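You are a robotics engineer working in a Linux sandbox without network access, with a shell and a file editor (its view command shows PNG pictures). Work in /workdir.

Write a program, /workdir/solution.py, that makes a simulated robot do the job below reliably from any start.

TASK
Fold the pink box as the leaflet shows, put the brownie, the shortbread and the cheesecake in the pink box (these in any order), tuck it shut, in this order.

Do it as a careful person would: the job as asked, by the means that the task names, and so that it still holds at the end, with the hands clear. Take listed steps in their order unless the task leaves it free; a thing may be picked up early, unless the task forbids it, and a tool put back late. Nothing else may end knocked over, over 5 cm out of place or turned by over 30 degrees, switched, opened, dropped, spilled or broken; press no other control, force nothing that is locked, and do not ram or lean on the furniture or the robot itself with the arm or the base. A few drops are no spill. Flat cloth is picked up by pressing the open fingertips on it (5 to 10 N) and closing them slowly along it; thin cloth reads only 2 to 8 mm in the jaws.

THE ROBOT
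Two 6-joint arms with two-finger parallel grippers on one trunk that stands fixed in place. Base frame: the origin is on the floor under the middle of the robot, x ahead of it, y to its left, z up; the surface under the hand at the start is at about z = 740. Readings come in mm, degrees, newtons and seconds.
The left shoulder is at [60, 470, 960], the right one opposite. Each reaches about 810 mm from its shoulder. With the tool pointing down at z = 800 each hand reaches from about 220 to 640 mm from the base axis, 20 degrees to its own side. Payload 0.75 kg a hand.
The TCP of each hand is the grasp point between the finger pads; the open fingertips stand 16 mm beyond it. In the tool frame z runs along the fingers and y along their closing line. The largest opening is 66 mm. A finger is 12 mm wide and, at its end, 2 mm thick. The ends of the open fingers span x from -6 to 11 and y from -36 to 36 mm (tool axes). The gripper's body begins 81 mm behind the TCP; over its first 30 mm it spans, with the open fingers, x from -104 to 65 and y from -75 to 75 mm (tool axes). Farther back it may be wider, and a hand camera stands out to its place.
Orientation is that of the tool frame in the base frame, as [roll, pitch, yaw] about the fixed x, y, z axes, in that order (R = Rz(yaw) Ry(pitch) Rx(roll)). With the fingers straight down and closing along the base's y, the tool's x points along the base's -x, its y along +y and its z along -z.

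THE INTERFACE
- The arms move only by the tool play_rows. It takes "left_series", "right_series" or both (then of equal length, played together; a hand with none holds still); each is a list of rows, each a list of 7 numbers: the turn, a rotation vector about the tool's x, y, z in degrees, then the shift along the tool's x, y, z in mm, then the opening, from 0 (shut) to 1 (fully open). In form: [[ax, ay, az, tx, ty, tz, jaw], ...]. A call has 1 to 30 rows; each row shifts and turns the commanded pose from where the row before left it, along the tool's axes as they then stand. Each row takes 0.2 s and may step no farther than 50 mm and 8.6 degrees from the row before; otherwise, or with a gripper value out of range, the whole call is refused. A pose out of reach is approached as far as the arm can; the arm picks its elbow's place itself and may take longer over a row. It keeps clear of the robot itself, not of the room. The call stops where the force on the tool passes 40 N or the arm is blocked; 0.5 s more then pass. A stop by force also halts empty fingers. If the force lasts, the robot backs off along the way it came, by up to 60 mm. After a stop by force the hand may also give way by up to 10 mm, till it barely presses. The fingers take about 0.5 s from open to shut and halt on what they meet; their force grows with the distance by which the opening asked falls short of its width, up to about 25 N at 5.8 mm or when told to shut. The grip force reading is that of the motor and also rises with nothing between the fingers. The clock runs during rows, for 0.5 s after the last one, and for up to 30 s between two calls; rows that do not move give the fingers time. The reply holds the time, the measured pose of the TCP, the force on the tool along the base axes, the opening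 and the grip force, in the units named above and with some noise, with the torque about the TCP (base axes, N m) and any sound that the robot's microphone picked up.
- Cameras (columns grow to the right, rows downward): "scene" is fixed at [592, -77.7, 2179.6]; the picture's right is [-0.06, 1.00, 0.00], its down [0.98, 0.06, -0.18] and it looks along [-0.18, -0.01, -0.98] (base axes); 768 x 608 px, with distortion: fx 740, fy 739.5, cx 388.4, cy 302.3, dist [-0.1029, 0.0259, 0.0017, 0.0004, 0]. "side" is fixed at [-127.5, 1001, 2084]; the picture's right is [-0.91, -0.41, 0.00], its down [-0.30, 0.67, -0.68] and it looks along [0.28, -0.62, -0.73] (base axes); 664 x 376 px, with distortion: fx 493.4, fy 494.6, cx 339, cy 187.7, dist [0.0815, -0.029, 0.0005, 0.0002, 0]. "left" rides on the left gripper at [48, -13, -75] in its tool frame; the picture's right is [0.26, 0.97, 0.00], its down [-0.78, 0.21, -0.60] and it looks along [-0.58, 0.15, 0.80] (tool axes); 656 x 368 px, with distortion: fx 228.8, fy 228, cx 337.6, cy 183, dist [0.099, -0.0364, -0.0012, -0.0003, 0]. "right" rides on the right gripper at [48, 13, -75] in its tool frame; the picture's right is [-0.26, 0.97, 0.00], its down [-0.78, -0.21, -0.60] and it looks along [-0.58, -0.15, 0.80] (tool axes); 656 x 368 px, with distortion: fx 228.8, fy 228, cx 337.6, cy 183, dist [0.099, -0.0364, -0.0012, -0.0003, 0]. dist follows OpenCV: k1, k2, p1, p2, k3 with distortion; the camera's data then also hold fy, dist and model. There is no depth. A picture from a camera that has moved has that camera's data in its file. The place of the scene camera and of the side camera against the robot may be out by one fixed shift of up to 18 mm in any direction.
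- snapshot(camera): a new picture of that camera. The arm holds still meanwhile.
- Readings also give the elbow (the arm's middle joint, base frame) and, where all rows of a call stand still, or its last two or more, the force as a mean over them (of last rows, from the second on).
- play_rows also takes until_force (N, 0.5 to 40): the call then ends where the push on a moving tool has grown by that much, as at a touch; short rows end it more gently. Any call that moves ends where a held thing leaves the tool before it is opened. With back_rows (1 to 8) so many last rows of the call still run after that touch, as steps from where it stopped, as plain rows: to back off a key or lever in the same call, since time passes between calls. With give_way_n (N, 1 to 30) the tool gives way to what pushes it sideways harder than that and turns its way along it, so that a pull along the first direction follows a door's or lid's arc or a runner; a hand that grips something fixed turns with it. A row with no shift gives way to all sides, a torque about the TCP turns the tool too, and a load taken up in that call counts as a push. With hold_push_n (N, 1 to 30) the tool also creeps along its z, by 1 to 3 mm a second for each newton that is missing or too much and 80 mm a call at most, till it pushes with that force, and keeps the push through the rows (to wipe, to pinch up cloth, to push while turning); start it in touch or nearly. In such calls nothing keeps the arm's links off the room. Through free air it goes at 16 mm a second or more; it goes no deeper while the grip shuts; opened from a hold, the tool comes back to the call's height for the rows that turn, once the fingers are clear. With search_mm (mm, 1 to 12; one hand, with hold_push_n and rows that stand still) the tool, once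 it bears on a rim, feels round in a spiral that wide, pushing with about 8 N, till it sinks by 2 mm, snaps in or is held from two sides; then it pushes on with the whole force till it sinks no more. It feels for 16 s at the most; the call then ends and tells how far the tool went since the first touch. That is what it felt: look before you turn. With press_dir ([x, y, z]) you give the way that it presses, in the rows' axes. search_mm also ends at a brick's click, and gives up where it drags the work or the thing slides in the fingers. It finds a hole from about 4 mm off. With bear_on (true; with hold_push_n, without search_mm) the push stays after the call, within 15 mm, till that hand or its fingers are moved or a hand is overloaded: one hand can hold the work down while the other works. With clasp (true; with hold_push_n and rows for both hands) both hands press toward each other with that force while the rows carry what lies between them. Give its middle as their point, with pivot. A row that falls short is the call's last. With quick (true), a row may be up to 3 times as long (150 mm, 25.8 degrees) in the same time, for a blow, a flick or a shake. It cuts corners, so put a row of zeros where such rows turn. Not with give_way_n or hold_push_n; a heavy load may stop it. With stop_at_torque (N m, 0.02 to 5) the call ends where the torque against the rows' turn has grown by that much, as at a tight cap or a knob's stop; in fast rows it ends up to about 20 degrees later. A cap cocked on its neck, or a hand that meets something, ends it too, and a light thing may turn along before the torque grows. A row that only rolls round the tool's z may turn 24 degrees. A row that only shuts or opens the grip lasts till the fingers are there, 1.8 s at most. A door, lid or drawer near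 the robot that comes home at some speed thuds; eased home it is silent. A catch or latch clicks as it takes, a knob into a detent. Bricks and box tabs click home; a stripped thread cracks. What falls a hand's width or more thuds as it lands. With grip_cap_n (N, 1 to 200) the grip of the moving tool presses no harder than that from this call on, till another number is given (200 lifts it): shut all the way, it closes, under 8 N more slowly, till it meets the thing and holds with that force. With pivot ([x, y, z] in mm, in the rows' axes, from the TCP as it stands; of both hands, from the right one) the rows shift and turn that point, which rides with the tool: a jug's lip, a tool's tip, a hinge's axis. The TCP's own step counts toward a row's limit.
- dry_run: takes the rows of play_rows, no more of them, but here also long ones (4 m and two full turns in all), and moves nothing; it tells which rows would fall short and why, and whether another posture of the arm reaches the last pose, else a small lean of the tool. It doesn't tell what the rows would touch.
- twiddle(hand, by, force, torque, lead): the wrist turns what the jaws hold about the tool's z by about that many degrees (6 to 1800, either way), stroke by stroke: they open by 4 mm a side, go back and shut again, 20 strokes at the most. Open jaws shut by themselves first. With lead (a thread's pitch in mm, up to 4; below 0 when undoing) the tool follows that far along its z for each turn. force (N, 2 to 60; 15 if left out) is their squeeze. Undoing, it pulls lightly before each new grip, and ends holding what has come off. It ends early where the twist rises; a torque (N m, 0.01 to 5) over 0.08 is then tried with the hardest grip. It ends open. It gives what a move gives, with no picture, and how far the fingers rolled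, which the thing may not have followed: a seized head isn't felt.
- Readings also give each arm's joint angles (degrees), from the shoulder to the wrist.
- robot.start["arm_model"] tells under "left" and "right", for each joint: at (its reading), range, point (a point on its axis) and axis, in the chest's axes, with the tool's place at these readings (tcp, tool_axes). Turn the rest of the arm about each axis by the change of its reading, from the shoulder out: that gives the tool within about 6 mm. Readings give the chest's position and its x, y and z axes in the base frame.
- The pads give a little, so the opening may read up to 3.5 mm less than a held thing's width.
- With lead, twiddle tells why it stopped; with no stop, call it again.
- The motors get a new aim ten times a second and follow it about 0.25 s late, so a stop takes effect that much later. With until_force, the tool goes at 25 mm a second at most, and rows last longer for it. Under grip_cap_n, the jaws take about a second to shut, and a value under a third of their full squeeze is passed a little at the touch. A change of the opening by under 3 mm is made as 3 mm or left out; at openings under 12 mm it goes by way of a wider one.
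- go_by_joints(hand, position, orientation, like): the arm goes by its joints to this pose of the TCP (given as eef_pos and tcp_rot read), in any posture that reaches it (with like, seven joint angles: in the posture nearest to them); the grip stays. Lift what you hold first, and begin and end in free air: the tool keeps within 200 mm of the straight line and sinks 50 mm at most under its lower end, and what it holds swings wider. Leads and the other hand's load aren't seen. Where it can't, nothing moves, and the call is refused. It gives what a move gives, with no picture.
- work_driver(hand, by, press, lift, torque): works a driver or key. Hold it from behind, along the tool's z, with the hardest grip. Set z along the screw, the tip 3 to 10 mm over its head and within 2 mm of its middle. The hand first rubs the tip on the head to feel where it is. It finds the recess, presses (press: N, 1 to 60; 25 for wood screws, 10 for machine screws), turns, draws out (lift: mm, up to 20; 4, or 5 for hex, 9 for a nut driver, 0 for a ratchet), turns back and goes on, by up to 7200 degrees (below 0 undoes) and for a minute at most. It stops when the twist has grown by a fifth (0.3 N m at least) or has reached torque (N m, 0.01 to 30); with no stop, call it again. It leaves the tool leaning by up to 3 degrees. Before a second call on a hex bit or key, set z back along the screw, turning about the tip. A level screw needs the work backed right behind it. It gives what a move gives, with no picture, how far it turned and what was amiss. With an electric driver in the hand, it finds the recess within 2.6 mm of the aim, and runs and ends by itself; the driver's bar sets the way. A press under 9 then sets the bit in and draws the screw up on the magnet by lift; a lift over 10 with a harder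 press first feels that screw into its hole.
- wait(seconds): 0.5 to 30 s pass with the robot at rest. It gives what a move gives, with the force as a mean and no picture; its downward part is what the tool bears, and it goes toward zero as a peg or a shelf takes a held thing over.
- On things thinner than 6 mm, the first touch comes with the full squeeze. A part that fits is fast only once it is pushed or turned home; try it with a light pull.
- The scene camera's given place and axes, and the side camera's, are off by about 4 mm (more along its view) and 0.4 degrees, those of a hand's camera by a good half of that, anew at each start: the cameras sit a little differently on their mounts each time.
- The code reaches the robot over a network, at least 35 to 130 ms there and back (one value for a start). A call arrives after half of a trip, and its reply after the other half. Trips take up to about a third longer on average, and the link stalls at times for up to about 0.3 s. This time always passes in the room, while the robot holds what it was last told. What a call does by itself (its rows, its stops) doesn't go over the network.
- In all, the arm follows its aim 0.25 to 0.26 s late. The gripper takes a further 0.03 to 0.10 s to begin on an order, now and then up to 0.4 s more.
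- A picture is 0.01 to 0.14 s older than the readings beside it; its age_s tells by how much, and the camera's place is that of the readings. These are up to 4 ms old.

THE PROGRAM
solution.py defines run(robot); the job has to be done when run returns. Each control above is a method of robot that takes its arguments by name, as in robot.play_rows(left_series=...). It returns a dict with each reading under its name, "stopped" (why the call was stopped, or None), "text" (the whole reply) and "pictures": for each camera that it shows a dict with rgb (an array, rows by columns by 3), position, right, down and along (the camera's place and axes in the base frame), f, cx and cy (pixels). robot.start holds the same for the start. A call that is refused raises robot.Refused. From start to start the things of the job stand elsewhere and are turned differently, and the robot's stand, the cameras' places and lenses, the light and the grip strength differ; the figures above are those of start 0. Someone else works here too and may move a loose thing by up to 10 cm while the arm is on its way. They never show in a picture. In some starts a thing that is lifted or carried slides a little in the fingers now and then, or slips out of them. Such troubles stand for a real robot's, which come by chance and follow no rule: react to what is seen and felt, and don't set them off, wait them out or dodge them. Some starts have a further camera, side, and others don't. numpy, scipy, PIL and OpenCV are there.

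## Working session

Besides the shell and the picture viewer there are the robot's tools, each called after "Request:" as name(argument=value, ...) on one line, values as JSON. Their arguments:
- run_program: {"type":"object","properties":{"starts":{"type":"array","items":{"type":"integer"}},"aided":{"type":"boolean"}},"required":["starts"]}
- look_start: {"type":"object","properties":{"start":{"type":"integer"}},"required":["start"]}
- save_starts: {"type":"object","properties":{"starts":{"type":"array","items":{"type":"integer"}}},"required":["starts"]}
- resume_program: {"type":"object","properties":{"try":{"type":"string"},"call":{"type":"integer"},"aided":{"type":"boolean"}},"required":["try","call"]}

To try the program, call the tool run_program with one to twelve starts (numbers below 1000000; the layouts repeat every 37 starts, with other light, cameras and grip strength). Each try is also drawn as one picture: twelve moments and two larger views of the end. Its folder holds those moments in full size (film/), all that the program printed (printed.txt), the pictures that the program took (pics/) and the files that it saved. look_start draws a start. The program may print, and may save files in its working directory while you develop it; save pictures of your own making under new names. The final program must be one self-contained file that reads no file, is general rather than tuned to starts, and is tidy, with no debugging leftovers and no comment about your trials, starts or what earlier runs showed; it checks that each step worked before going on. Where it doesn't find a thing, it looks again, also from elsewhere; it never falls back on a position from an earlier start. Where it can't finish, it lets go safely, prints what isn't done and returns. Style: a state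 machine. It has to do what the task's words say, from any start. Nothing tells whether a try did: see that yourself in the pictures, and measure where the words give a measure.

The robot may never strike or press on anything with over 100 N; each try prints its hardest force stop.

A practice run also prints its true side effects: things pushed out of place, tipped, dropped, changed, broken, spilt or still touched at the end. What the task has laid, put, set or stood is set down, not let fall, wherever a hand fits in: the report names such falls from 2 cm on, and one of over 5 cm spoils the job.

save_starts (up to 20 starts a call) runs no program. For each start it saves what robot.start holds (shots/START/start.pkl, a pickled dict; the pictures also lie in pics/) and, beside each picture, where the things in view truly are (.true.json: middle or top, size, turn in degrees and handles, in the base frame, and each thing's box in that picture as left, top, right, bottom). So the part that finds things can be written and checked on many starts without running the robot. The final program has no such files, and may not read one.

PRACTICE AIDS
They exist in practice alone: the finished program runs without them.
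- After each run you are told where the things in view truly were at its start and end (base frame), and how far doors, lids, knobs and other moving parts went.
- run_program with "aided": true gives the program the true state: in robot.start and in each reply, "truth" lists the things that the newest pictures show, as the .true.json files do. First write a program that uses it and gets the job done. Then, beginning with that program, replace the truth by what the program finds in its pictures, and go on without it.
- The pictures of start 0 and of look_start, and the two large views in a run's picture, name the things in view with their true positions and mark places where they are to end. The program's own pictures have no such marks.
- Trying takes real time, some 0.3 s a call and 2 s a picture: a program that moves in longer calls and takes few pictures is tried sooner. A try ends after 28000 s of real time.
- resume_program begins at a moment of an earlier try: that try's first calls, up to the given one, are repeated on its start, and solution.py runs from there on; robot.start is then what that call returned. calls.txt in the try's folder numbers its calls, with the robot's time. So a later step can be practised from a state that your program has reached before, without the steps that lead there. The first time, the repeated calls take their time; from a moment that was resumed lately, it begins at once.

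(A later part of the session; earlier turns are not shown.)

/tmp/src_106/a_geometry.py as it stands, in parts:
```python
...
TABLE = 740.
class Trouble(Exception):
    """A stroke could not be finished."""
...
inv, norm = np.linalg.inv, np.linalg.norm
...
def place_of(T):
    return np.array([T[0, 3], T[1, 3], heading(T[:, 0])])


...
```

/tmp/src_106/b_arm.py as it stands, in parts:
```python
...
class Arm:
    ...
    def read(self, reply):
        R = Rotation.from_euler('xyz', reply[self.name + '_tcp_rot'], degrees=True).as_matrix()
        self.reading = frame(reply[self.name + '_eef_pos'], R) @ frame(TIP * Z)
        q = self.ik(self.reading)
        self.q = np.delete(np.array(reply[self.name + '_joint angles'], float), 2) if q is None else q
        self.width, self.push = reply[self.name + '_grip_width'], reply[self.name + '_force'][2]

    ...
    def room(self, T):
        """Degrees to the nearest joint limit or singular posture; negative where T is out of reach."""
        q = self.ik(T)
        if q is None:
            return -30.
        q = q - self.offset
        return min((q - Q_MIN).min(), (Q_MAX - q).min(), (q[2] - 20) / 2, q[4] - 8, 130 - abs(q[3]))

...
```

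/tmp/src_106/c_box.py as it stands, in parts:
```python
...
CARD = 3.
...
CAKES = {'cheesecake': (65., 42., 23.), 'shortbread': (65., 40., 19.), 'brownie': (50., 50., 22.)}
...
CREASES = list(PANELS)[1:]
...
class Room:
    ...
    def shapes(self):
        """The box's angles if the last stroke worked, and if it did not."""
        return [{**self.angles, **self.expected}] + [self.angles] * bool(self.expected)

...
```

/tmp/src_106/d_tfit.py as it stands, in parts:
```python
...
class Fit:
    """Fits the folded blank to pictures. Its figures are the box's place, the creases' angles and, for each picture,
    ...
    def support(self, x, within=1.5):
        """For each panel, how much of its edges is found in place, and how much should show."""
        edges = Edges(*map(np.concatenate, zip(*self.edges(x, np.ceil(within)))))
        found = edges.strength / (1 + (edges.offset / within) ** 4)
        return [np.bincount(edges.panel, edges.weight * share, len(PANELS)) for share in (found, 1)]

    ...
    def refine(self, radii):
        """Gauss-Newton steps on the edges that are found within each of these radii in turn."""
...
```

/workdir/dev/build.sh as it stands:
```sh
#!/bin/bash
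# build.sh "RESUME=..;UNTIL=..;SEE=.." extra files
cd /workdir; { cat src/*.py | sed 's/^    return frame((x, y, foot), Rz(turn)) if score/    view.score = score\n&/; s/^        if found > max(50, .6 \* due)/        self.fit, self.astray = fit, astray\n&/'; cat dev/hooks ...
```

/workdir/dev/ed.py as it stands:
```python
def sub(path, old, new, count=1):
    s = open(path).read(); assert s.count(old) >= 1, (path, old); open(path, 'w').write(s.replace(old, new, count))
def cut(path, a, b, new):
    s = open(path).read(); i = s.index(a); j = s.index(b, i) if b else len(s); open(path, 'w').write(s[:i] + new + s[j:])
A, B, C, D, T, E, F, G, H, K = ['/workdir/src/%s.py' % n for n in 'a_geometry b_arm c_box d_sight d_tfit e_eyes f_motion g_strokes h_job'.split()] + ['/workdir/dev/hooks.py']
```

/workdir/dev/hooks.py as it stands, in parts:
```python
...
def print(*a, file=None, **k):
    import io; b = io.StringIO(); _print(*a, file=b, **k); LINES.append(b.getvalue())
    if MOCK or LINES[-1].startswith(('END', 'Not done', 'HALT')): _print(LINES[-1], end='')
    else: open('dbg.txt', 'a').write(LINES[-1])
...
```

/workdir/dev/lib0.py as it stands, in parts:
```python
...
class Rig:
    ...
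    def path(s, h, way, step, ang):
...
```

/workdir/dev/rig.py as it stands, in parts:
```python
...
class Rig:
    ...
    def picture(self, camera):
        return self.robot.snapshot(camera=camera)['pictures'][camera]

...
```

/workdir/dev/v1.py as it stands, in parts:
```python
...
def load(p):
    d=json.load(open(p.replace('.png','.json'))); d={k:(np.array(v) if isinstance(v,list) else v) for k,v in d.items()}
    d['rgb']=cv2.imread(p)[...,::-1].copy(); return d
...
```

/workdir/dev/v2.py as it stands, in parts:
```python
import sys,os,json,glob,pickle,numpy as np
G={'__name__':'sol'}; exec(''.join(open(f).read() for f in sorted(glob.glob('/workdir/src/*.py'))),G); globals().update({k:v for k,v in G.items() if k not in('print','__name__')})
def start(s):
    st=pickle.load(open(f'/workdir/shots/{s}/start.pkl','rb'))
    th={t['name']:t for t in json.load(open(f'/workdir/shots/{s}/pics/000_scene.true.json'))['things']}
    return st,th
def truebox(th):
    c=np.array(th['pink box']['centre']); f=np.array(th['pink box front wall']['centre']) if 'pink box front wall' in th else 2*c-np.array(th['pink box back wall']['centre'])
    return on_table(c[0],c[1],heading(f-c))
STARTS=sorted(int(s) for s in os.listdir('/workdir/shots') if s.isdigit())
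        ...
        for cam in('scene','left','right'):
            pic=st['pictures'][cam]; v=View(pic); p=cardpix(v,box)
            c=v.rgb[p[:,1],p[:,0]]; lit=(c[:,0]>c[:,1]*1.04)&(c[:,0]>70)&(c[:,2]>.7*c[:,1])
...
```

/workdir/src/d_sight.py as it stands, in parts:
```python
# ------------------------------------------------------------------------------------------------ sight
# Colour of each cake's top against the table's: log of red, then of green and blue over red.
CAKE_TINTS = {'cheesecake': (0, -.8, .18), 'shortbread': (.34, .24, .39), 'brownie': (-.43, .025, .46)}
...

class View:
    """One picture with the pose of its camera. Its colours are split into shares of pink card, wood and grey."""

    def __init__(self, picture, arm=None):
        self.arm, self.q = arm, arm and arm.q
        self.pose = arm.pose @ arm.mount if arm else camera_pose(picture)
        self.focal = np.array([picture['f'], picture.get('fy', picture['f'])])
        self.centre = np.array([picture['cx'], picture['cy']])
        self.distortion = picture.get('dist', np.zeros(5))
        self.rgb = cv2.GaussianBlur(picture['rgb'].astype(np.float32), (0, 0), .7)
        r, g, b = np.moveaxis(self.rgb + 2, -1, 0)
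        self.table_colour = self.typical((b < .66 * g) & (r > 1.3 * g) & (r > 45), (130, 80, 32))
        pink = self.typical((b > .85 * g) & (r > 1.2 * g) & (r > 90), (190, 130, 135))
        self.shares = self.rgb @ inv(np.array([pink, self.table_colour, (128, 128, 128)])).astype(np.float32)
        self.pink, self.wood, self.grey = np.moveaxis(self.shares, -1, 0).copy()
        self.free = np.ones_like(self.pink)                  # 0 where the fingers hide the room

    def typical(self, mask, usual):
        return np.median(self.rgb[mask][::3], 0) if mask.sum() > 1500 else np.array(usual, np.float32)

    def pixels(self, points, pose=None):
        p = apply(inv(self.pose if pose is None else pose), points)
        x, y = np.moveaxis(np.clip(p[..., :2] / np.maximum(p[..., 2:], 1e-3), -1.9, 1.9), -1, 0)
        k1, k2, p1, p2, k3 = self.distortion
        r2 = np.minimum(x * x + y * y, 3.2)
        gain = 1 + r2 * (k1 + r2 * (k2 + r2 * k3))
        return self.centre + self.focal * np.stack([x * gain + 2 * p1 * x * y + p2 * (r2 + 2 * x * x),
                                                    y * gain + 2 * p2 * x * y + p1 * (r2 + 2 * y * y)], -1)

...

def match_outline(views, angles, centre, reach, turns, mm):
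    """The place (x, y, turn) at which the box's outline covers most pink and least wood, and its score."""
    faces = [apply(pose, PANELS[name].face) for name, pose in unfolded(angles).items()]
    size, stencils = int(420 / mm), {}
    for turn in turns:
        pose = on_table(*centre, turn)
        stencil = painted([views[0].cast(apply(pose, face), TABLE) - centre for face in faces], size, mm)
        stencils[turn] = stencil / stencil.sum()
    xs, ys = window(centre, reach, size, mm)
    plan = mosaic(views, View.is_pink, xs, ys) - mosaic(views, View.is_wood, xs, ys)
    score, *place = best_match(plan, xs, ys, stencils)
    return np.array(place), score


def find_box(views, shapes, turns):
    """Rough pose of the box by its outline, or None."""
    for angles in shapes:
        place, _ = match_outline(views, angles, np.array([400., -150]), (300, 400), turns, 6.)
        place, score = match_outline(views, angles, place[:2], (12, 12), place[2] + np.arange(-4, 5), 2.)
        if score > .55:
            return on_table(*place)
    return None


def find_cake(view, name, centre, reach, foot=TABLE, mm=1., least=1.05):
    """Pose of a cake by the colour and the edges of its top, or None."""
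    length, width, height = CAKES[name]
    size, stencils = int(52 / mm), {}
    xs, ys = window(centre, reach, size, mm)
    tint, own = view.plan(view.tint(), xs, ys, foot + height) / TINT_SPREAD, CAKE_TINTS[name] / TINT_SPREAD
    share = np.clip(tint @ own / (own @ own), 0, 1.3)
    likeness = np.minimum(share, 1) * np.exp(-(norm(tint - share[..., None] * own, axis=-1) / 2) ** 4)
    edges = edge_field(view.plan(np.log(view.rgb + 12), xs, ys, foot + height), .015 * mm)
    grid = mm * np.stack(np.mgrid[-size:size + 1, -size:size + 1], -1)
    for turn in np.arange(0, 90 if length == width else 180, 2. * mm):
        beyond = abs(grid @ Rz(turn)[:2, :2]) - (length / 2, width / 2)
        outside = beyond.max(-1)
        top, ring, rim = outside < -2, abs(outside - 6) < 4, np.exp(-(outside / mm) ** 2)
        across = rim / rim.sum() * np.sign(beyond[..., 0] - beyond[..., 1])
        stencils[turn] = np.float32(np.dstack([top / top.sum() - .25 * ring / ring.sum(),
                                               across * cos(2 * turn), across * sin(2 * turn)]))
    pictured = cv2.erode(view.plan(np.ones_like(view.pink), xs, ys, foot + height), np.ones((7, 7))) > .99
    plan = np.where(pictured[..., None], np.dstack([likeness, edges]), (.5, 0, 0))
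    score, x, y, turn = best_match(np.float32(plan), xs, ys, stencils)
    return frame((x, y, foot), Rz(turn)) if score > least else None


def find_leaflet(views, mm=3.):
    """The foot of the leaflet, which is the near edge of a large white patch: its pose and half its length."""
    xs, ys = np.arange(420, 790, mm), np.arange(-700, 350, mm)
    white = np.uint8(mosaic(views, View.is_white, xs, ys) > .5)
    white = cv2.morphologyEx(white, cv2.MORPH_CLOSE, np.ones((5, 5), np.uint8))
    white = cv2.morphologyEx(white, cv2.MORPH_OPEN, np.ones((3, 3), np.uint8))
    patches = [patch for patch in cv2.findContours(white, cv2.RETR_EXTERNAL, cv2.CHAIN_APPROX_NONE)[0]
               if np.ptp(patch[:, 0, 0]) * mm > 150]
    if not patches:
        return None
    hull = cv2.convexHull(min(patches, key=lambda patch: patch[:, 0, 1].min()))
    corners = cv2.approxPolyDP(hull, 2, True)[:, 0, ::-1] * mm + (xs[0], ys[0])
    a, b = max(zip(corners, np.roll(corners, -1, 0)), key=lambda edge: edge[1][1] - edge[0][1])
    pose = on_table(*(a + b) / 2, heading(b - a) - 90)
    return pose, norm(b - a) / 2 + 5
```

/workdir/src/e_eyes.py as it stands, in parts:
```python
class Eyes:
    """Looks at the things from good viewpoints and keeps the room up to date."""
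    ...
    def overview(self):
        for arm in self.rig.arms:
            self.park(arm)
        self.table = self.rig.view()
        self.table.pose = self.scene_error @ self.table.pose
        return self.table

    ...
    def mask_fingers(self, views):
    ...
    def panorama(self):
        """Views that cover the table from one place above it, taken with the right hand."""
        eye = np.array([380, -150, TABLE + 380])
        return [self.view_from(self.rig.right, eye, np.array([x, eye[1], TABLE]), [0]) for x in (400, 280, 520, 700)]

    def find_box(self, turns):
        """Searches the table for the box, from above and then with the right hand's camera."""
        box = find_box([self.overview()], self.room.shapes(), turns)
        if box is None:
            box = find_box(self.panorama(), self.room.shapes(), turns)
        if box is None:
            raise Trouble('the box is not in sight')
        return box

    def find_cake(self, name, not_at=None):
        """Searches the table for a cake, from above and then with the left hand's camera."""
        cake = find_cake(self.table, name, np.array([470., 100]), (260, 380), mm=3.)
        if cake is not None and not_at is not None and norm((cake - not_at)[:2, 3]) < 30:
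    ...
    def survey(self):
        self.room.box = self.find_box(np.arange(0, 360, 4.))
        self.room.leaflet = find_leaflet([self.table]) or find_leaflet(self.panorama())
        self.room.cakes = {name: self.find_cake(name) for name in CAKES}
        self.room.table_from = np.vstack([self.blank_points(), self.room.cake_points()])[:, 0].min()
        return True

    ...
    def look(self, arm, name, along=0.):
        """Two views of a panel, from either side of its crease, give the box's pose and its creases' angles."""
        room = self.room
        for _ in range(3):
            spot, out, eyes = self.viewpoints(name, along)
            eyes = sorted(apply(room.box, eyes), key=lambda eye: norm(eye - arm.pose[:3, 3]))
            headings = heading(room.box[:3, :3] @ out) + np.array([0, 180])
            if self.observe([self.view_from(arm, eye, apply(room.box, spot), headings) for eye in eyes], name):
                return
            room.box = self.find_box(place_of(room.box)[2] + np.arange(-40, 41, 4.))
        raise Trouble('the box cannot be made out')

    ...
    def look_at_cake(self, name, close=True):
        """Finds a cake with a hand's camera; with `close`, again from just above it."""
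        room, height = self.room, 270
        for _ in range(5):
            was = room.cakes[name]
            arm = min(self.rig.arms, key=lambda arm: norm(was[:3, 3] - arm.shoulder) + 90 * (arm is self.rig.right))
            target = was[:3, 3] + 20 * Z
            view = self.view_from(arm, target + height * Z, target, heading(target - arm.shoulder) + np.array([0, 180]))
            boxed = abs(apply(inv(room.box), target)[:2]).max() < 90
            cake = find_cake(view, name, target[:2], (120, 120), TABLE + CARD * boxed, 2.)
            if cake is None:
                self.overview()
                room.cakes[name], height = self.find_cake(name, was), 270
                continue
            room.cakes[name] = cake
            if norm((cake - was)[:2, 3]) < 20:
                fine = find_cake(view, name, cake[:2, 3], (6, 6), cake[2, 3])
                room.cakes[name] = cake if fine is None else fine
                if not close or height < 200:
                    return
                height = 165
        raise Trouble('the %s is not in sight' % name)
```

View /tmp/a.png

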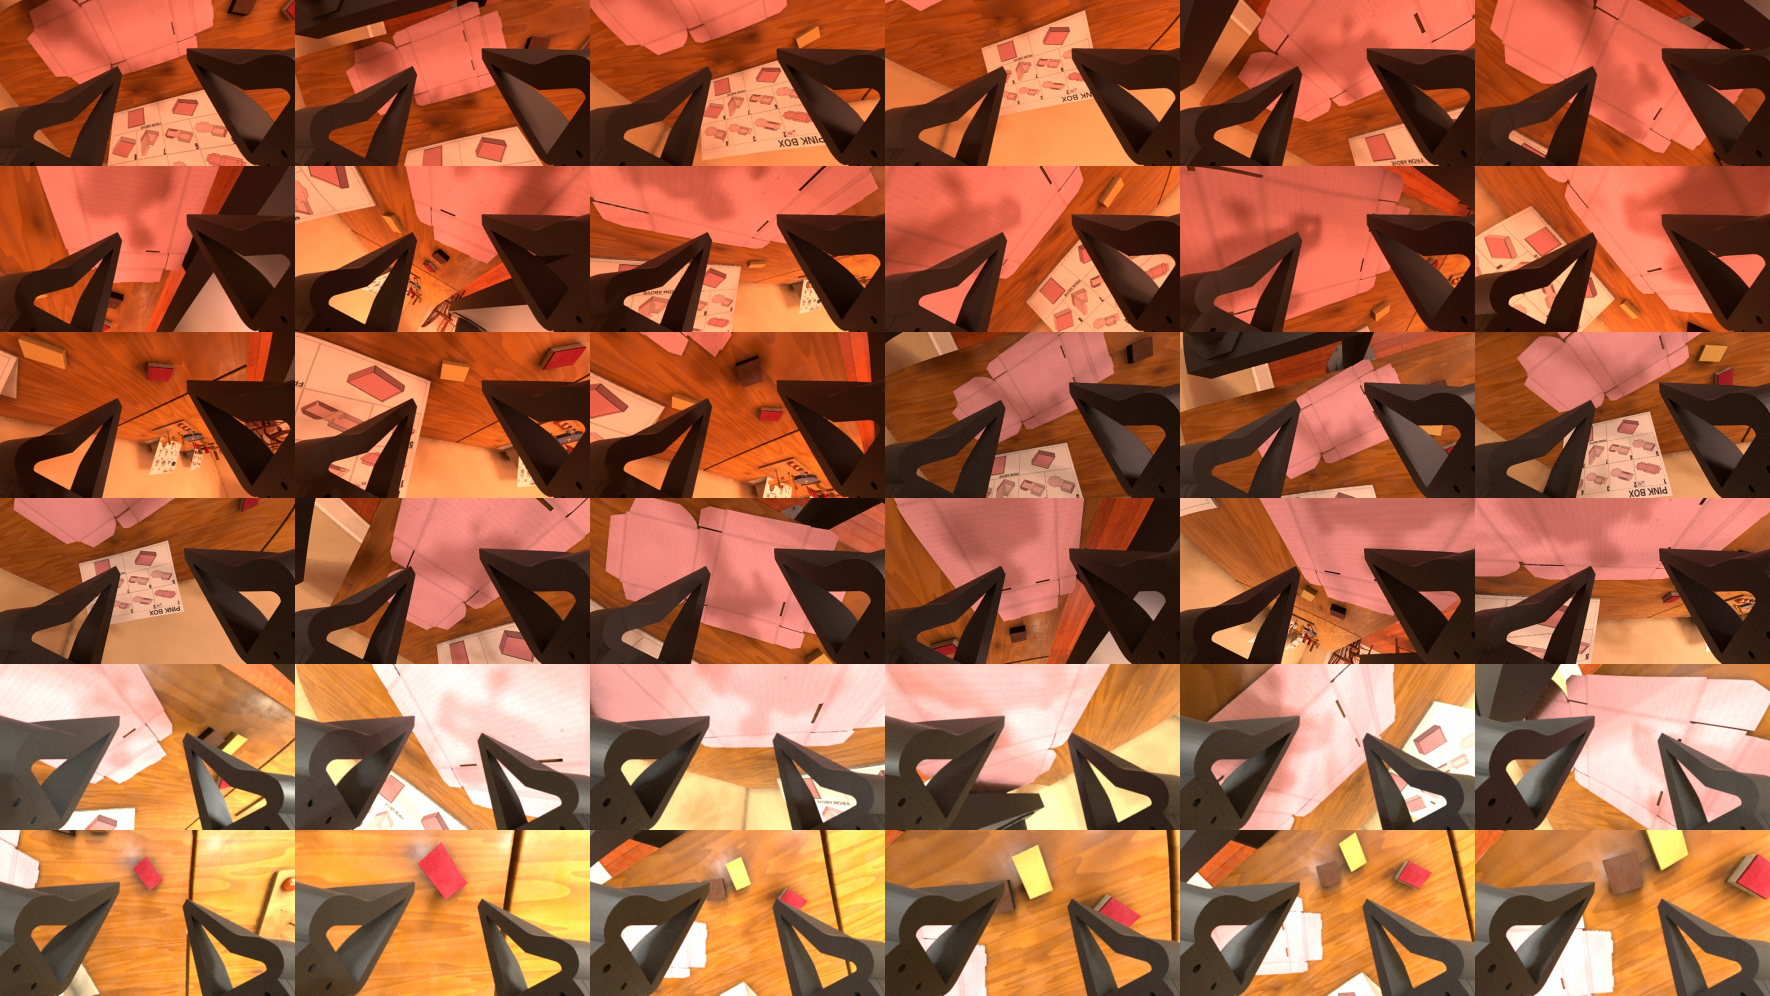

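```bash
cd /workdir; python - <<'E'
import sys; sys.path.insert(0,'dev')
from ed import *
sub(D,'''class View:
''','''def typical(rgb, mask, usual):
    return np.median(rgb[mask][::3], 0) if mask.sum() > 1500 else np.float32(usual)


def balanced(rgb):
    """Takes a strong colour cast out of a picture, by the wood in it, and restores the card's red where it clips."""
    r, g, b = np.moveaxis(rgb + 2, -1, 0)
    wood = typical(rgb, (b * (r / g) ** .6 < .64 * g) & (r > 45) & (r < 250), WOOD_COLOUR)
    cast = np.log(wood[0] / wood[1] / 1.72)
    rgb = rgb * np.float32(np.exp((cast - np.clip(cast, -.1, .1)) * np.array([-1, 0, .55])))
    clipped = (r > 252) & (g < min(250, 2.1 * wood[1]))
    rgb[..., 0] = np.maximum(rgb[..., 0], 1.4 * g * clipped)
    return rgb


class View:
''')
sub(D,"self.rgb = cv2.GaussianBlur(picture['rgb'].astype(np.float32), (0, 0), .7)","self.rgb = balanced(cv2.GaussianBlur(picture['rgb'].astype(np.float32), (0, 0), .7))")
sub(D,"self.typical((b < .66 * g) & (r > 1.3 * g) & (r > 45), (130, 80, 32))","typical(self.rgb, (b < .66 * g) & (r > 1.3 * g) & (r > 45), WOOD_COLOUR)")
sub(D,"self.typical((b > .85 * g) & (r > 1.2 * g) & (r > 90), (190, 130, 135))","typical(self.rgb, (b > .85 * g) & (r > 1.2 * g) & (r > 90), CARD_COLOUR)")
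cut(D,"    def typical(self","    def pixels","")
sub(D,"# Colour of each cake's top","WOOD_COLOUR, CARD_COLOUR = (130, 80, 32), (190, 130, 135)\n# Colour of each cake's top")
sub(D,"if np.ptp(patch[:, 0, 0]) * mm > 150]","if np.ptp(patch[:, 0, 0]) * mm > 150 and xs[patch[:, 0, 1].max()] > 680]")
E
cat > dev/v5.py <<'E'
import sys; sys.path.insert(0,'/workdir/dev')
from v2 import *
# statistics of the colours in logged hand views
import itertools
def logs(pat,kind):
    for f in sorted(glob.glob(f'/workdir/runs/{pat}/log.pkl')):
        for r in pickle.load(open(f,'rb')):
            if r.get('kind') in kind: r['run']=f.split('/')[-2]; yield r
def raw(rec): return cv2.imdecode(rec['pic']['rgb'],1)
if __name__=='__main__':
  for pat in sys.argv[1:]:
    D={}
    for r in logs(pat,('look','pano','blank','ck','cake')):
        for v in r['views'][:1] if r['kind']=='look' else r['views']:
            rgb=cv2.GaussianBlur(raw(v).astype(np.float32),(0,0),.7); R,g,b=np.moveaxis(rgb+2,-1,0)
            m=(b*(R/g)**.6<.64*g)&(R>45)&(R<250); w=typical(rgb,m,WOOD_COLOUR)
            out=balanced(rgb); R,g,b=np.moveaxis(out+2,-1,0); pm=(b>.85*g)&(R>1.2*g)&(R>90); p=typical(out,pm,(np.nan,)*3)
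            D.setdefault((r['run'],v['arm']),[]).append((np.log(w[0]/w[1]/1.72),m.mean(),p[0]/p[1],p[2]/p[1],p[1]/w[1]))
    for k,A in D.items():
        A=np.array(A); print(*k,len(A),*['%s %s'%(n,np.nanpercentile(A[:,i],[0,50,100]).round(2)) for i,n in enumerate(('cast','share','r/g','b/g','g/gw'))])
E
python dev/v5.py '113_*' '105_*' 2>&1 | grep -v -i warn
```

```text
113_start239 right 15 cast [-0.08 -0.04 -0.02] share [0.03 0.18 0.29] r/g [1.37 1.38 1.43] b/g [0.92 0.98 0.99] g/gw [1.32 1.75 1.95]
113_start239 left 14 cast [-0.01  0.03  0.07] share [0.03 0.26 0.51] r/g [1.44 1.47 1.52] b/g [0.94 0.96 0.96] g/gw [1.57 1.63 2.03]
113_start31 right 14 cast [-0.04  0.01  0.03] share [0.05 0.21 0.35] r/g [1.43 1.47 1.5 ] b/g [0.91 0.95 0.97] g/gw [1.48 1.76 1.96]
113_start31 left 14 cast [-0.05 -0.02  0.04] share [0.03 0.08 0.27] r/g [1.37 1.41 3.28] b/g [0.87 0.94 1.09] g/gw [0.56 1.57 2.58]
113_start519 right 15 cast [0.37 0.42 0.45] share [0.06 0.17 0.4 ] r/g [1.43 1.59 1.68] b/g [0.87 0.91 0.93] g/gw [1.32 1.65 1.84]
113_start519 left 14 cast [-0.04 -0.01  0.08] share [0.02 0.23 0.44] r/g [1.3  1.46 3.94] b/g [0.91 0.98 1.18] g/gw [0.43 1.49 3.04]
113_start569 right 15 cast [0.18 0.22 0.26] share [0.04 0.15 0.32] r/g [1.39 1.56 1.61] b/g [0.88 0.96 0.98] g/gw [1.54 1.64 2.08]
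113_start569 left 14 cast [-0.02  0.    0.1 ] share [0.01 0.25 0.49] r/g [1.42 1.44 3.68] b/g [0.97 0.99 1.08] g/gw [0.41 1.66 2.05]
105_start111 None 10 cast [0.03 0.03 0.03] share [0.32 0.32 0.32] r/g [1.46 1.46 1.46] b/g [0.94 0.94 0.95] g/gw [1.67 1.68 1.68]
105_start111 left 32 cast [-0.01  0.01  0.02] share [0.11 0.35 0.48] r/g [1.42 1.49 1.6 ] b/g [0.94 0.96 0.97] g/gw [0.86 1.62 1.9 ]
105_start111 right 54 cast [-0.02  0.01  0.06] share [0.1  0.24 0.36] r/g [1.42 1.48 1.57] b/g [0.93 0.94 0.98] g/gw [1.17 1.74 2.1 ]
105_start112 None 10 cast [0.03 0.03 0.03] share [0.28 0.28 0.28] r/g [1.46 1.46 1.47] b/g [0.97 0.97 0.97] g/gw [1.86 1.86 1.86]
105_start112 left 30 cast [-0.05 -0.04  0.  ] share [0.13 0.33 0.54] r/g [1.23 1.44 3.6 ] b/g [0.93 1.   1.13] g/gw [0.45 1.56 2.04]
105_start112 right 50 cast [0.   0.04 0.07] share [0.1  0.19 0.35] r/g [1.44 1.51 1.58] b/g [0.96 0.98 1.02] g/gw [1.17 1.85 2.43]
105_start113 None 9 cast [-0.03 -0.03 -0.03] share [0.38 0.38 0.38] r/g [1.37 1.37 1.37] b/g [1. 1. 1.] g/gw [1.86 1.86 1.87]
105_start113 left 28 cast [-0.01  0.01  0.03] share [0.15 0.3  0.48] r/g [1.42 1.52 3.68] b/g [0.92 0.97 1.08] g/gw [0.42 1.46 1.86]
105_start113 right 53 cast [0.01 0.05 0.09] share [0.05 0.26 0.42] r/g [1.46 1.53 1.59] b/g [0.94 0.96 0.99] g/gw [1.15 1.81 2.21]
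105_start114 None 9 cast [-0.03 -0.03 -0.03] share [0.28 0.28 0.28] r/g [1.41 1.41 1.41] b/g [0.99 0.99 0.99] g/gw [1.8  1.8  1.81]
105_start114 left 31 cast [-0.1  -0.04 -0.02] share [0.13 0.4  0.56] r/g [1.36 1.43 3.75] b/g [0.96 1.   1.15] g/gw [0.38 1.46 1.9 ]
105_start114 right 54 cast [-0.06 -0.03  0.01] share [0.09 0.22 0.43] r/g [1.39 1.46 1.51] b/g [0.95 0.99 1.02] g/gw [1.03 1.64 2.13]
105_start115 None 9 cast [-0.07 -0.06 -0.06] share [0.35 0.35 0.35] r/g [1.34 1.34 1.34] b/g [1.01 1.01 1.01] g/gw [1.73 1.73 1.74]
105_start115 left 33 cast [-0.05 -0.03 -0.01] share [0.12 0.28 0.43] r/g [1.31 1.43 2.52] b/g [0.93 1.02 1.04] g/gw [0.66 1.5  1.88]
105_start115 right 52 cast [-0.07 -0.04 -0.02] share [0.1  0.22 0.35] r/g [1.36 1.4  1.47] b/g [0.98 1.01 1.03] g/gw [1.2  1.75 2.09]
105_start118 None 9 cast [0.05 0.06 0.06] share [0.4 0.4 0.4] r/g [1.48 1.49 1.49] b/g [0.97 0.97 0.98] g/gw [1.76 1.77 1.77]
105_start118 left 25 cast [-0.01  0.02  0.05] share [0.16 0.25 0.51] r/g [1.41 1.49 3.98] b/g [0.93 0.97 1.13] g/gw [0.41 1.39 1.96]
105_start118 right 54 cast [-0.01  0.02  0.09] share [0.06 0.22 0.38] r/g [1.42 1.47 1.59] b/g [0.96 0.99 1.02] g/gw [1.09 1.72 2.67]
105_start119 None 9 cast [-0.02 -0.02 -0.02] share [0.35 0.35 0.35] r/g [1.4 1.4 1.4] b/g [1. 1. 1.] g/gw [1.83 1.83 1.83]
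105_start119 left 31 cast [0.03 0.05 0.07] share [0.15 0.35 0.49] r/g [1.47 1.58 4.13] b/g [0.91 0.96 1.12] g/gw [0.42 1.5  1.89]
105_start119 right 49 cast [-0.02 -0.    0.05] share [0.11 0.24 0.38] r/g [1.43 1.48 1.55] b/g [0.97 0.99 1.  ] g/gw [1.14 1.66 2.16]
105_start120 None 9 cast [-0.04 -0.04 -0.04] share [0.3 0.3 0.3] r/g [1.37 1.37 1.38] b/g [1.04 1.04 1.04] g/gw [1.86 1.86 1.86]
105_start120 left 28 cast [-0.06 -0.03 -0.  ] share [0.12 0.28 0.51] r/g [1.34 1.44 3.81] b/g [0.97 1.02 1.22] g/gw [0.36 1.61 1.88]
105_start120 right 51 cast [-0.03  0.    0.1 ] share [0.09 0.19 0.33] r/g [1.41 1.46 1.52] b/g [0.98 1.01 1.03] g/gw [1.21 1.77 2.13]
105_start121 None 9 cast [0.02 0.02 0.02] share [0.32 0.32 0.32] r/g [1.46 1.47 1.47] b/g [0.97 0.97 0.97] g/gw [1.69 1.7  1.7 ]
105_start121 left 32 cast [-0.07 -0.03 -0.01] share [0.11 0.32 0.52] r/g [1.32 1.43 3.86] b/g [0.92 1.01 1.19] g/gw [0.4  1.55 1.98]
105_start121 right 55 cast [0.02 0.05 0.08] share [0.09 0.22 0.36] r/g [1.47 1.55 1.61] b/g [0.93 0.95 0.98] g/gw [1.24 1.74 2.33]
105_start122 None 9 cast [-0. -0.  0.] share [0.26 0.26 0.26] r/g [1.39 1.39 1.39] b/g [1.03 1.03 1.03] g/gw [2.   2.01 2.01]
105_start122 left 28 cast [-0.1  -0.09 -0.05] share [0.11 0.27 0.48] r/g [1.31 1.36 3.44] b/g [0.97 1.05 1.22] g/gw [0.42 1.55 2.  ]
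105_start122 right 51 cast [-0.03  0.    0.04] share [0.05 0.17 0.35] r/g [1.42 1.48 1.57] b/g [0.94 1.03 1.07] g/gw [1.29 1.76 2.23]
105_start123 None 9 cast [-0.04 -0.04 -0.04] share [0.3 0.3 0.3] r/g [1.41 1.41 1.41] b/g [0.96 0.96 0.96] g/gw [1.65 1.65 1.65]
105_start123 left 37 cast [-0.03 -0.02  0.  ] share [0.13 0.36 0.51] r/g [1.38 1.45 4.  ] b/g [0.95 0.98 1.16] g/gw [0.38 1.54 1.94]
105_start123 right 47 cast [-0.04 -0.01  0.01] share [0.09 0.22 0.36] r/g [1.39 1.46 1.5 ] b/g [0.96 0.98 1.01] g/gw [1.37 1.78 2.22]
105_start125 None 9 cast [-0.02 -0.02 -0.02] share [0.22 0.22 0.22] r/g [1.35 1.35 1.35] b/g [1.05 1.05 1.05] g/gw [2.11 2.12 2.12]
105_start125 left 32 cast [-0.15 -0.12 -0.08] share [0.12 0.28 0.46] r/g [1.27 1.33 3.54] b/g [0.98 1.07 1.23] g/gw [0.36 1.51 1.92]
105_start125 right 53 cast [-0.1  -0.07 -0.01] share [0.08 0.22 0.33] r/g [1.32 1.36 1.46] b/g [0.97 1.05 1.07] g/gw [1.16 1.63 1.99]
```

```bash
cd /workdir; python - <<'E'
import sys; sys.path.insert(0,'dev')
from ed import *
sub(D,"np.exp((cast - np.clip(cast, -.1, .1)) * np.array([-1, 0, .55]))","np.exp(cast * np.interp(abs(cast), (.1, .2), (0, 1)) * np.array([-1, 0, .55]))")
E
cat > dev/v6.py <<'E'
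import sys; sys.path.insert(0,'/workdir/dev')
from v2 import *
from multiprocessing import Pool
cv2.setNumThreads(1)
src=''.join(open(f).read() for f in sorted(glob.glob('/workdir/src/*.py')))
O={'__name__':'old'}; exec(''.join(open(f).read() for f in sorted(glob.glob('/tmp/src_106/*.py'))),O)
def variant(a,b):
    H={'__name__':'v'}; assert a in src; exec(src.replace(a,b),H); return H
def spoil(pic,level,cast):
    t=O['View'](pic).table_colour; gain=(level/t[0] if level else 1)*np.exp(cast*np.array([.6,-.4,-.95]))
    return {**pic,'rgb':np.uint8(np.clip(pic['rgb']*gain,0,255))}
V={k:variant('2.1 * wood[1]','%s * wood[1]'%k) for k in sys.argv[1].split(',')}
CASES=((0,0),(150,0),(170,0),(200,0),(235,0),(0,.42),(0,-.35))
def one(s):
    st,th=start(s); box=truebox(th); pic=st['pictures']['scene']; ref=O['find_leaflet'](O['View'](pic)); out={}
    for case in CASES:
        p=spoil(pic,*case)
        for k,H in V.items():
            v=H['View'](p); pl=place_of(box)
            place,score=H['match_outline']([v],dict.fromkeys(CREASES,0.),pl[:2],(30,30),[pl[2]],4.)
            lf=H['find_leaflet']([v]); e=(999,0,0,0) if lf is None else (*place_of(inv(ref[0])@lf[0]),lf[1]-ref[1])
            ck=[H['find_cake'](v,n,np.array(th[n]['centre'][:2]),(40,40),mm=3.) is not None for n in CAKES if n in th]
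            out[case,k]=(score,*e,np.mean(ck))
    return out
if __name__=='__main__':
    S=[s for s in STARTS if s!=239][::int(sys.argv[2])]; R=Pool(2).map(one,S)
    for case in CASES:
        for k in V:
            A=np.array([r[case,k] for r in R]); bad=(abs(A[:,1])>12)|(abs(A[:,3])>4)|(A[:,4]<-25)
            print(case,k,'box lost',(A[:,0]<.55).sum(),'score %.2f'%np.median(A[:,0]),'leaflet lost',(A[:,1]==999).sum(),'off',(bad&(A[:,1]!=999)).sum(),'cakes %.2f'%A[:,5].mean(),[(S[i],*map(int,A[i,1:5])) for i in np.flatnonzero(bad&(A[:,1]!=999))[:3]])
E
time python dev/v6.py 0,2.1,2.3,9 3
```

```text
(0, 0) 0 box lost 0 score 0.77 leaflet lost 0 off 0 cakes 0.88 []
(0, 0) 2.1 box lost 0 score 0.77 leaflet lost 0 off 0 cakes 0.88 []
(0, 0) 2.3 box lost 0 score 0.77 leaflet lost 0 off 0 cakes 0.88 []
(0, 0) 9 box lost 0 score 0.77 leaflet lost 0 off 0 cakes 0.88 []
(150, 0) 0 box lost 0 score 0.77 leaflet lost 0 off 1 cakes 0.88 [(120, -3, 90, -1, -90)]
(150, 0) 2.1 box lost 0 score 0.77 leaflet lost 0 off 1 cakes 0.88 [(120, -3, 90, -1, -90)]
(150, 0) 2.3 box lost 0 score 0.77 leaflet lost 0 off 1 cakes 0.88 [(120, -3, 90, -1, -90)]
(150, 0) 9 box lost 0 score 0.77 leaflet lost 0 off 2 cakes 0.88 [(120, -3, 90, -1, -90), (129, 3, -144, 0, -93)]
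(170, 0) 0 box lost 0 score 0.76 leaflet lost 0 off 0 cakes 0.88 []
(170, 0) 2.1 box lost 0 score 0.76 leaflet lost 0 off 0 cakes 0.88 []
(170, 0) 2.3 box lost 0 score 0.76 leaflet lost 0 off 0 cakes 0.88 []
(170, 0) 9 box lost 0 score 0.76 leaflet lost 1 off 10 cakes 0.88 [(0, 14, -116, 9, -98), (3, 0, -66, 0, -66), (36, 53, -90, 2, -44)]
(200, 0) 0 box lost 41 score 0.51 leaflet lost 0 off 5 cakes 0.87 [(24, -306, 74, -11, -11), (135, -256, -68, 13, -2), (507, -223, -249, 3, -39)]
(200, 0) 2.1 box lost 7 score 0.69 leaflet lost 0 off 1 cakes 0.87 [(132, -1, 99, 0, -111)]
(200, 0) 2.3 box lost 0 score 0.75 leaflet lost 0 off 2 cakes 0.87 [(132, -1, 99, 0, -111), (534, -3, -49, 0, -46)]
(200, 0) 9 box lost 0 score 0.75 leaflet lost 0 off 2 cakes 0.87 [(132, 0, 105, 0, -105), (534, -3, -49, 0, -46)]
(235, 0) 0 box lost 66 score 0.19 leaflet lost 0 off 8 cakes 0.65 [(24, -306, 73, -11, -10), (102, -2, -25, 0, -25), (135, -269, -116, 18, -42)]
(235, 0) 2.1 box lost 50 score 0.46 leaflet lost 0 off 7 cakes 0.69 [(24, -306, 71, -11, -11), (132, -1, 99, 0, -111), (507, -223, -259, 3, -49)]
(235, 0) 2.3 box lost 43 score 0.49 leaflet lost 0 off 7 cakes 0.70 [(24, -306, 71, -11, -11), (132, -1, 99, 0, -111), (507, -223, -259, 3, -49)]
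(235, 0) 9 box lost 42 score 0.50 leaflet lost 0 off 7 cakes 0.71 [(24, -306, 71, -11, -11), (132, -1, 99, 0, -111), (507, -223, -259, 3, -49)]
(0, 0.42) 0 box lost 5 score 0.75 leaflet lost 0 off 1 cakes 0.88 [(135, -261, -77, 13, -8)]
(0, 0.42) 2.1 box lost 0 score 0.76 leaflet lost 0 off 0 cakes 0.88 []
(0, 0.42) 2.3 box lost 0 score 0.76 leaflet lost 0 off 0 cakes 0.88 []
(0, 0.42) 9 box lost 0 score 0.76 leaflet lost 13 off 25 cakes 0.88 [(12, 22, 10, -3, 11), (21, 78, -71, -4, -136), (27, 76, -70, -1, -131)]
(0, -0.35) 0 box lost 0 score 0.77 leaflet lost 0 off 2 cakes 0.88 [(0, -1, -77, 0, -77), (6, 45, -125, 17, -107)]
(0, -0.35) 2.1 box lost 0 score 0.77 leaflet lost 0 off 2 cakes 0.88 [(0, -1, -77, 0, -77), (6, 45, -125, 17, -107)]
(0, -0.35) 2.3 box lost 0 score 0.77 leaflet lost 0 off 2 cakes 0.88 [(0, -1, -77, 0, -77), (6, 45, -125, 17, -107)]
(0, -0.35) 9 box lost 0 score 0.77 leaflet lost 0 off 2 cakes 0.88 [(0, -1, -77, 0, -77), (6, 45, -125, 17, -107)]
real	3m19.991s
user	5m58.531s
sys	0m3.234s
```

```bash
cd /workdir; python - <<'E'
import sys; sys.path.insert(0,'dev')
from ed import *
sub(D,"2.1 * wood[1]","2.3 * wood[1]")
cut(E,'    def find_box(','    def find_cake(','''    def find_box(self, turns):
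        """Searches the table for the box, from above and then with the right hand's camera. Gives the views that
        showed it."""
        for outlook in (lambda: [self.overview()], self.panorama):
            views = outlook()
            box = find_box(views, self.room.shapes(), turns)
            if box is not None:
                self.room.box = box
                return views
        raise Trouble('the box is not in sight')

''')
sub(E,'''        self.room.box = self.find_box(np.arange(0, 360, 4.))
        self.room.leaflet = find_leaflet([self.table]) or find_leaflet(self.panorama())
''','''        views = self.find_box(np.arange(0, 360, 4.))
        self.room.leaflet = find_leaflet(views) or find_leaflet(self.panorama())
''')
sub(E,'room.box = self.find_box(place_of','self.find_box(place_of')
E
cat > dev/v7.py <<'E'
import sys; sys.path.insert(0,'/workdir/dev')
from v5 import *
class A_:
    def __init__(s,n): s.name=n; s.q=None; s.pose=s.mount=np.eye(4)
def unp(rec,H=G):
    v=H['View']({**rec['pic'],'rgb':raw(rec)},rec['arm'] and A_(rec['arm'])); v.pose=rec['pose']; return v
if __name__=='__main__':
  for r in logs('113_*',('pano',)):
    for views in [unp(r['scene'])],[unp(v) for v in r['views']]:
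        b=find_box(views,[dict.fromkeys(CREASES,0.)],np.arange(0,360,4.)); l=find_leaflet(views)
        print(r['run'],'box',None if b is None else place_of(inv(r['box'])@b).round(1),'%.2f'%match_outline(views,dict.fromkeys(CREASES,0.),r['box'][:2,3],(40,40),place_of(r['box'])[2]+np.arange(-4,5),4.)[1],'leaflet',l and (place_of(l[0]).round(),round(l[1])))
  for r in logs('113_*',('blank',)):
    e=Eyes(None,None); V=e.mask_fingers([unp(v) for v in r['views']]); out=[]
    for v in V:
        fit = Fit([v], r['box'], dict.fromkeys(CREASES, 0), [.001] * 3, [.001] * len(CREASES), (10, 5)); fit.refine((30, 24, 18, 12, 8, 5, 3, 2, 2)); f,d=map(sum,fit.support(fit.x)); out.append('%.2f'%(f/d))
    print(r['run'],*out)
  for r in logs('113_*',('ck',)):
    v=unp(r['views'][0]); sc=[]; bm=G['best_match']; G['best_match']=lambda *a:(sc.append(bm(*a)),sc[-1])[1]
    c=find_cake(v,r['name'],r['cake'][:2,3],(120,120),TABLE,2.); G['best_match']=bm
    print(r['run'][4:],r['name'][:4],r['views'][0]['arm'][0],'%.2f'%sc[0][0],int(norm(sc[0][1:3]-r['cake'][:2,3])),end=' | ')
E
python dev/v7.py
```

```text
113_start239 box [ 4.2  3.4 -0.2] 0.91 leaflet (array([ 687., -102.,   -2.]), 214)
113_start239 box [ 3.4 27.8  1.8] 0.95 leaflet (array([656., -96.,  -1.]), 208)
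113_start31 box [6.3 6.7 0. ] 0.90 leaflet (array([ 717., -126.,    9.]), 216)
113_start31 box [-19.2   1.5  -2. ] 0.89 leaflet (array([ 694., -166.,    5.]), 192)
113_start519 box [ 2.3 13.6  0.2] 0.99 leaflet (array([ 622., -199.,    6.]), 213)
113_start519 box [-5.6 14.4 -0.8] 0.98 leaflet (array([ 621., -229.,    5.]), 192)
113_start569 box [12.2  3.6  0.4] 0.97 leaflet (array([ 669., -319.,   -1.]), 215)
113_start569 box [-11.2  -6.8   0.4] 0.98 leaflet (array([ 688., -301.,    0.]), 182)
113_start239 0.81 0.85 0.80 0.83 0.88 0.96 0.81 0.86 0.76 0.69 0.79 0.83 0.82 0.79 0.71 0.72
113_start31 0.90 0.70 0.70 0.80 0.87 0.78 0.88 0.81 0.80 0.84 0.89 0.94 0.93 0.91 0.83 0.86
113_start519 0.83 0.92 0.75 0.87 0.81 0.82 0.88 0.85 0.68 0.62 0.73 0.93 0.79 0.78 0.71 0.75
113_start569 0.81 0.90 0.81 0.81 0.80 0.82 0.88 0.76 0.68 0.60 0.69 0.92 0.75 0.80 0.68 0.62
start239 chee r 1.69 14 | start239 chee l 1.76 11 | start239 chee l 1.76 6 | start239 shor r 1.85 14 | start239 shor l 1.69 14 | start239 shor l 1.69 6 | start239 brow r 1.72 14 | start239 brow l 1.65 14 | start239 brow l 1.64 8 | start31 chee l 1.72 12 | start31 chee l 1.71 8 | start31 shor r 1.87 20 | start31 shor l 1.01 16 | start31 shor l 1.33 11 | start31 brow r 1.65 16 | start31 brow l 1.43 14 | start31 brow l 1.36 10 | start519 chee r 1.70 17 | start519 chee l 1.72 12 | start519 chee l 1.68 7 | start519 shor r 1.51 11 | start519 shor l 1.78 11 | start519 shor l 1.66 2 | start519 brow r 1.48 10 | start519 brow l 1.58 11 | start519 brow l 1.49 6 | start569 chee r 1.73 2 | start569 chee l 1.77 8 | start569 chee l 1.73 8 | start569 shor r 1.85 2 | start569 shor l 1.79 10 | start569 shor l 1.52 7 | start569 brow r 1.67 2 | start569 brow l 1.61 10 | start569 brow l 1.56 8 | 
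```

```bash
cd /workdir; python - <<'E'
import sys; sys.path.insert(0,'dev')
from ed import *
sub(E,'''            cake = find_cake(view, name, target[:2], (120, 120), TABLE + CARD * boxed, 2.)
            if cake is None:
''','''            cake = find_cake(view, name, target[:2], (120, 120), TABLE + CARD * boxed, 2.)
            if cake is None:                                 # where it is expected, a fainter likeness will do
                cake = find_cake(view, name, target[:2], (22, 22), TABLE + CARD * boxed, 2., least=.92)
            if cake is None:
''')
E
awk 'length>120' src/*.py; dev/build.sh "SEE=2"
```

```text
(no output)
```

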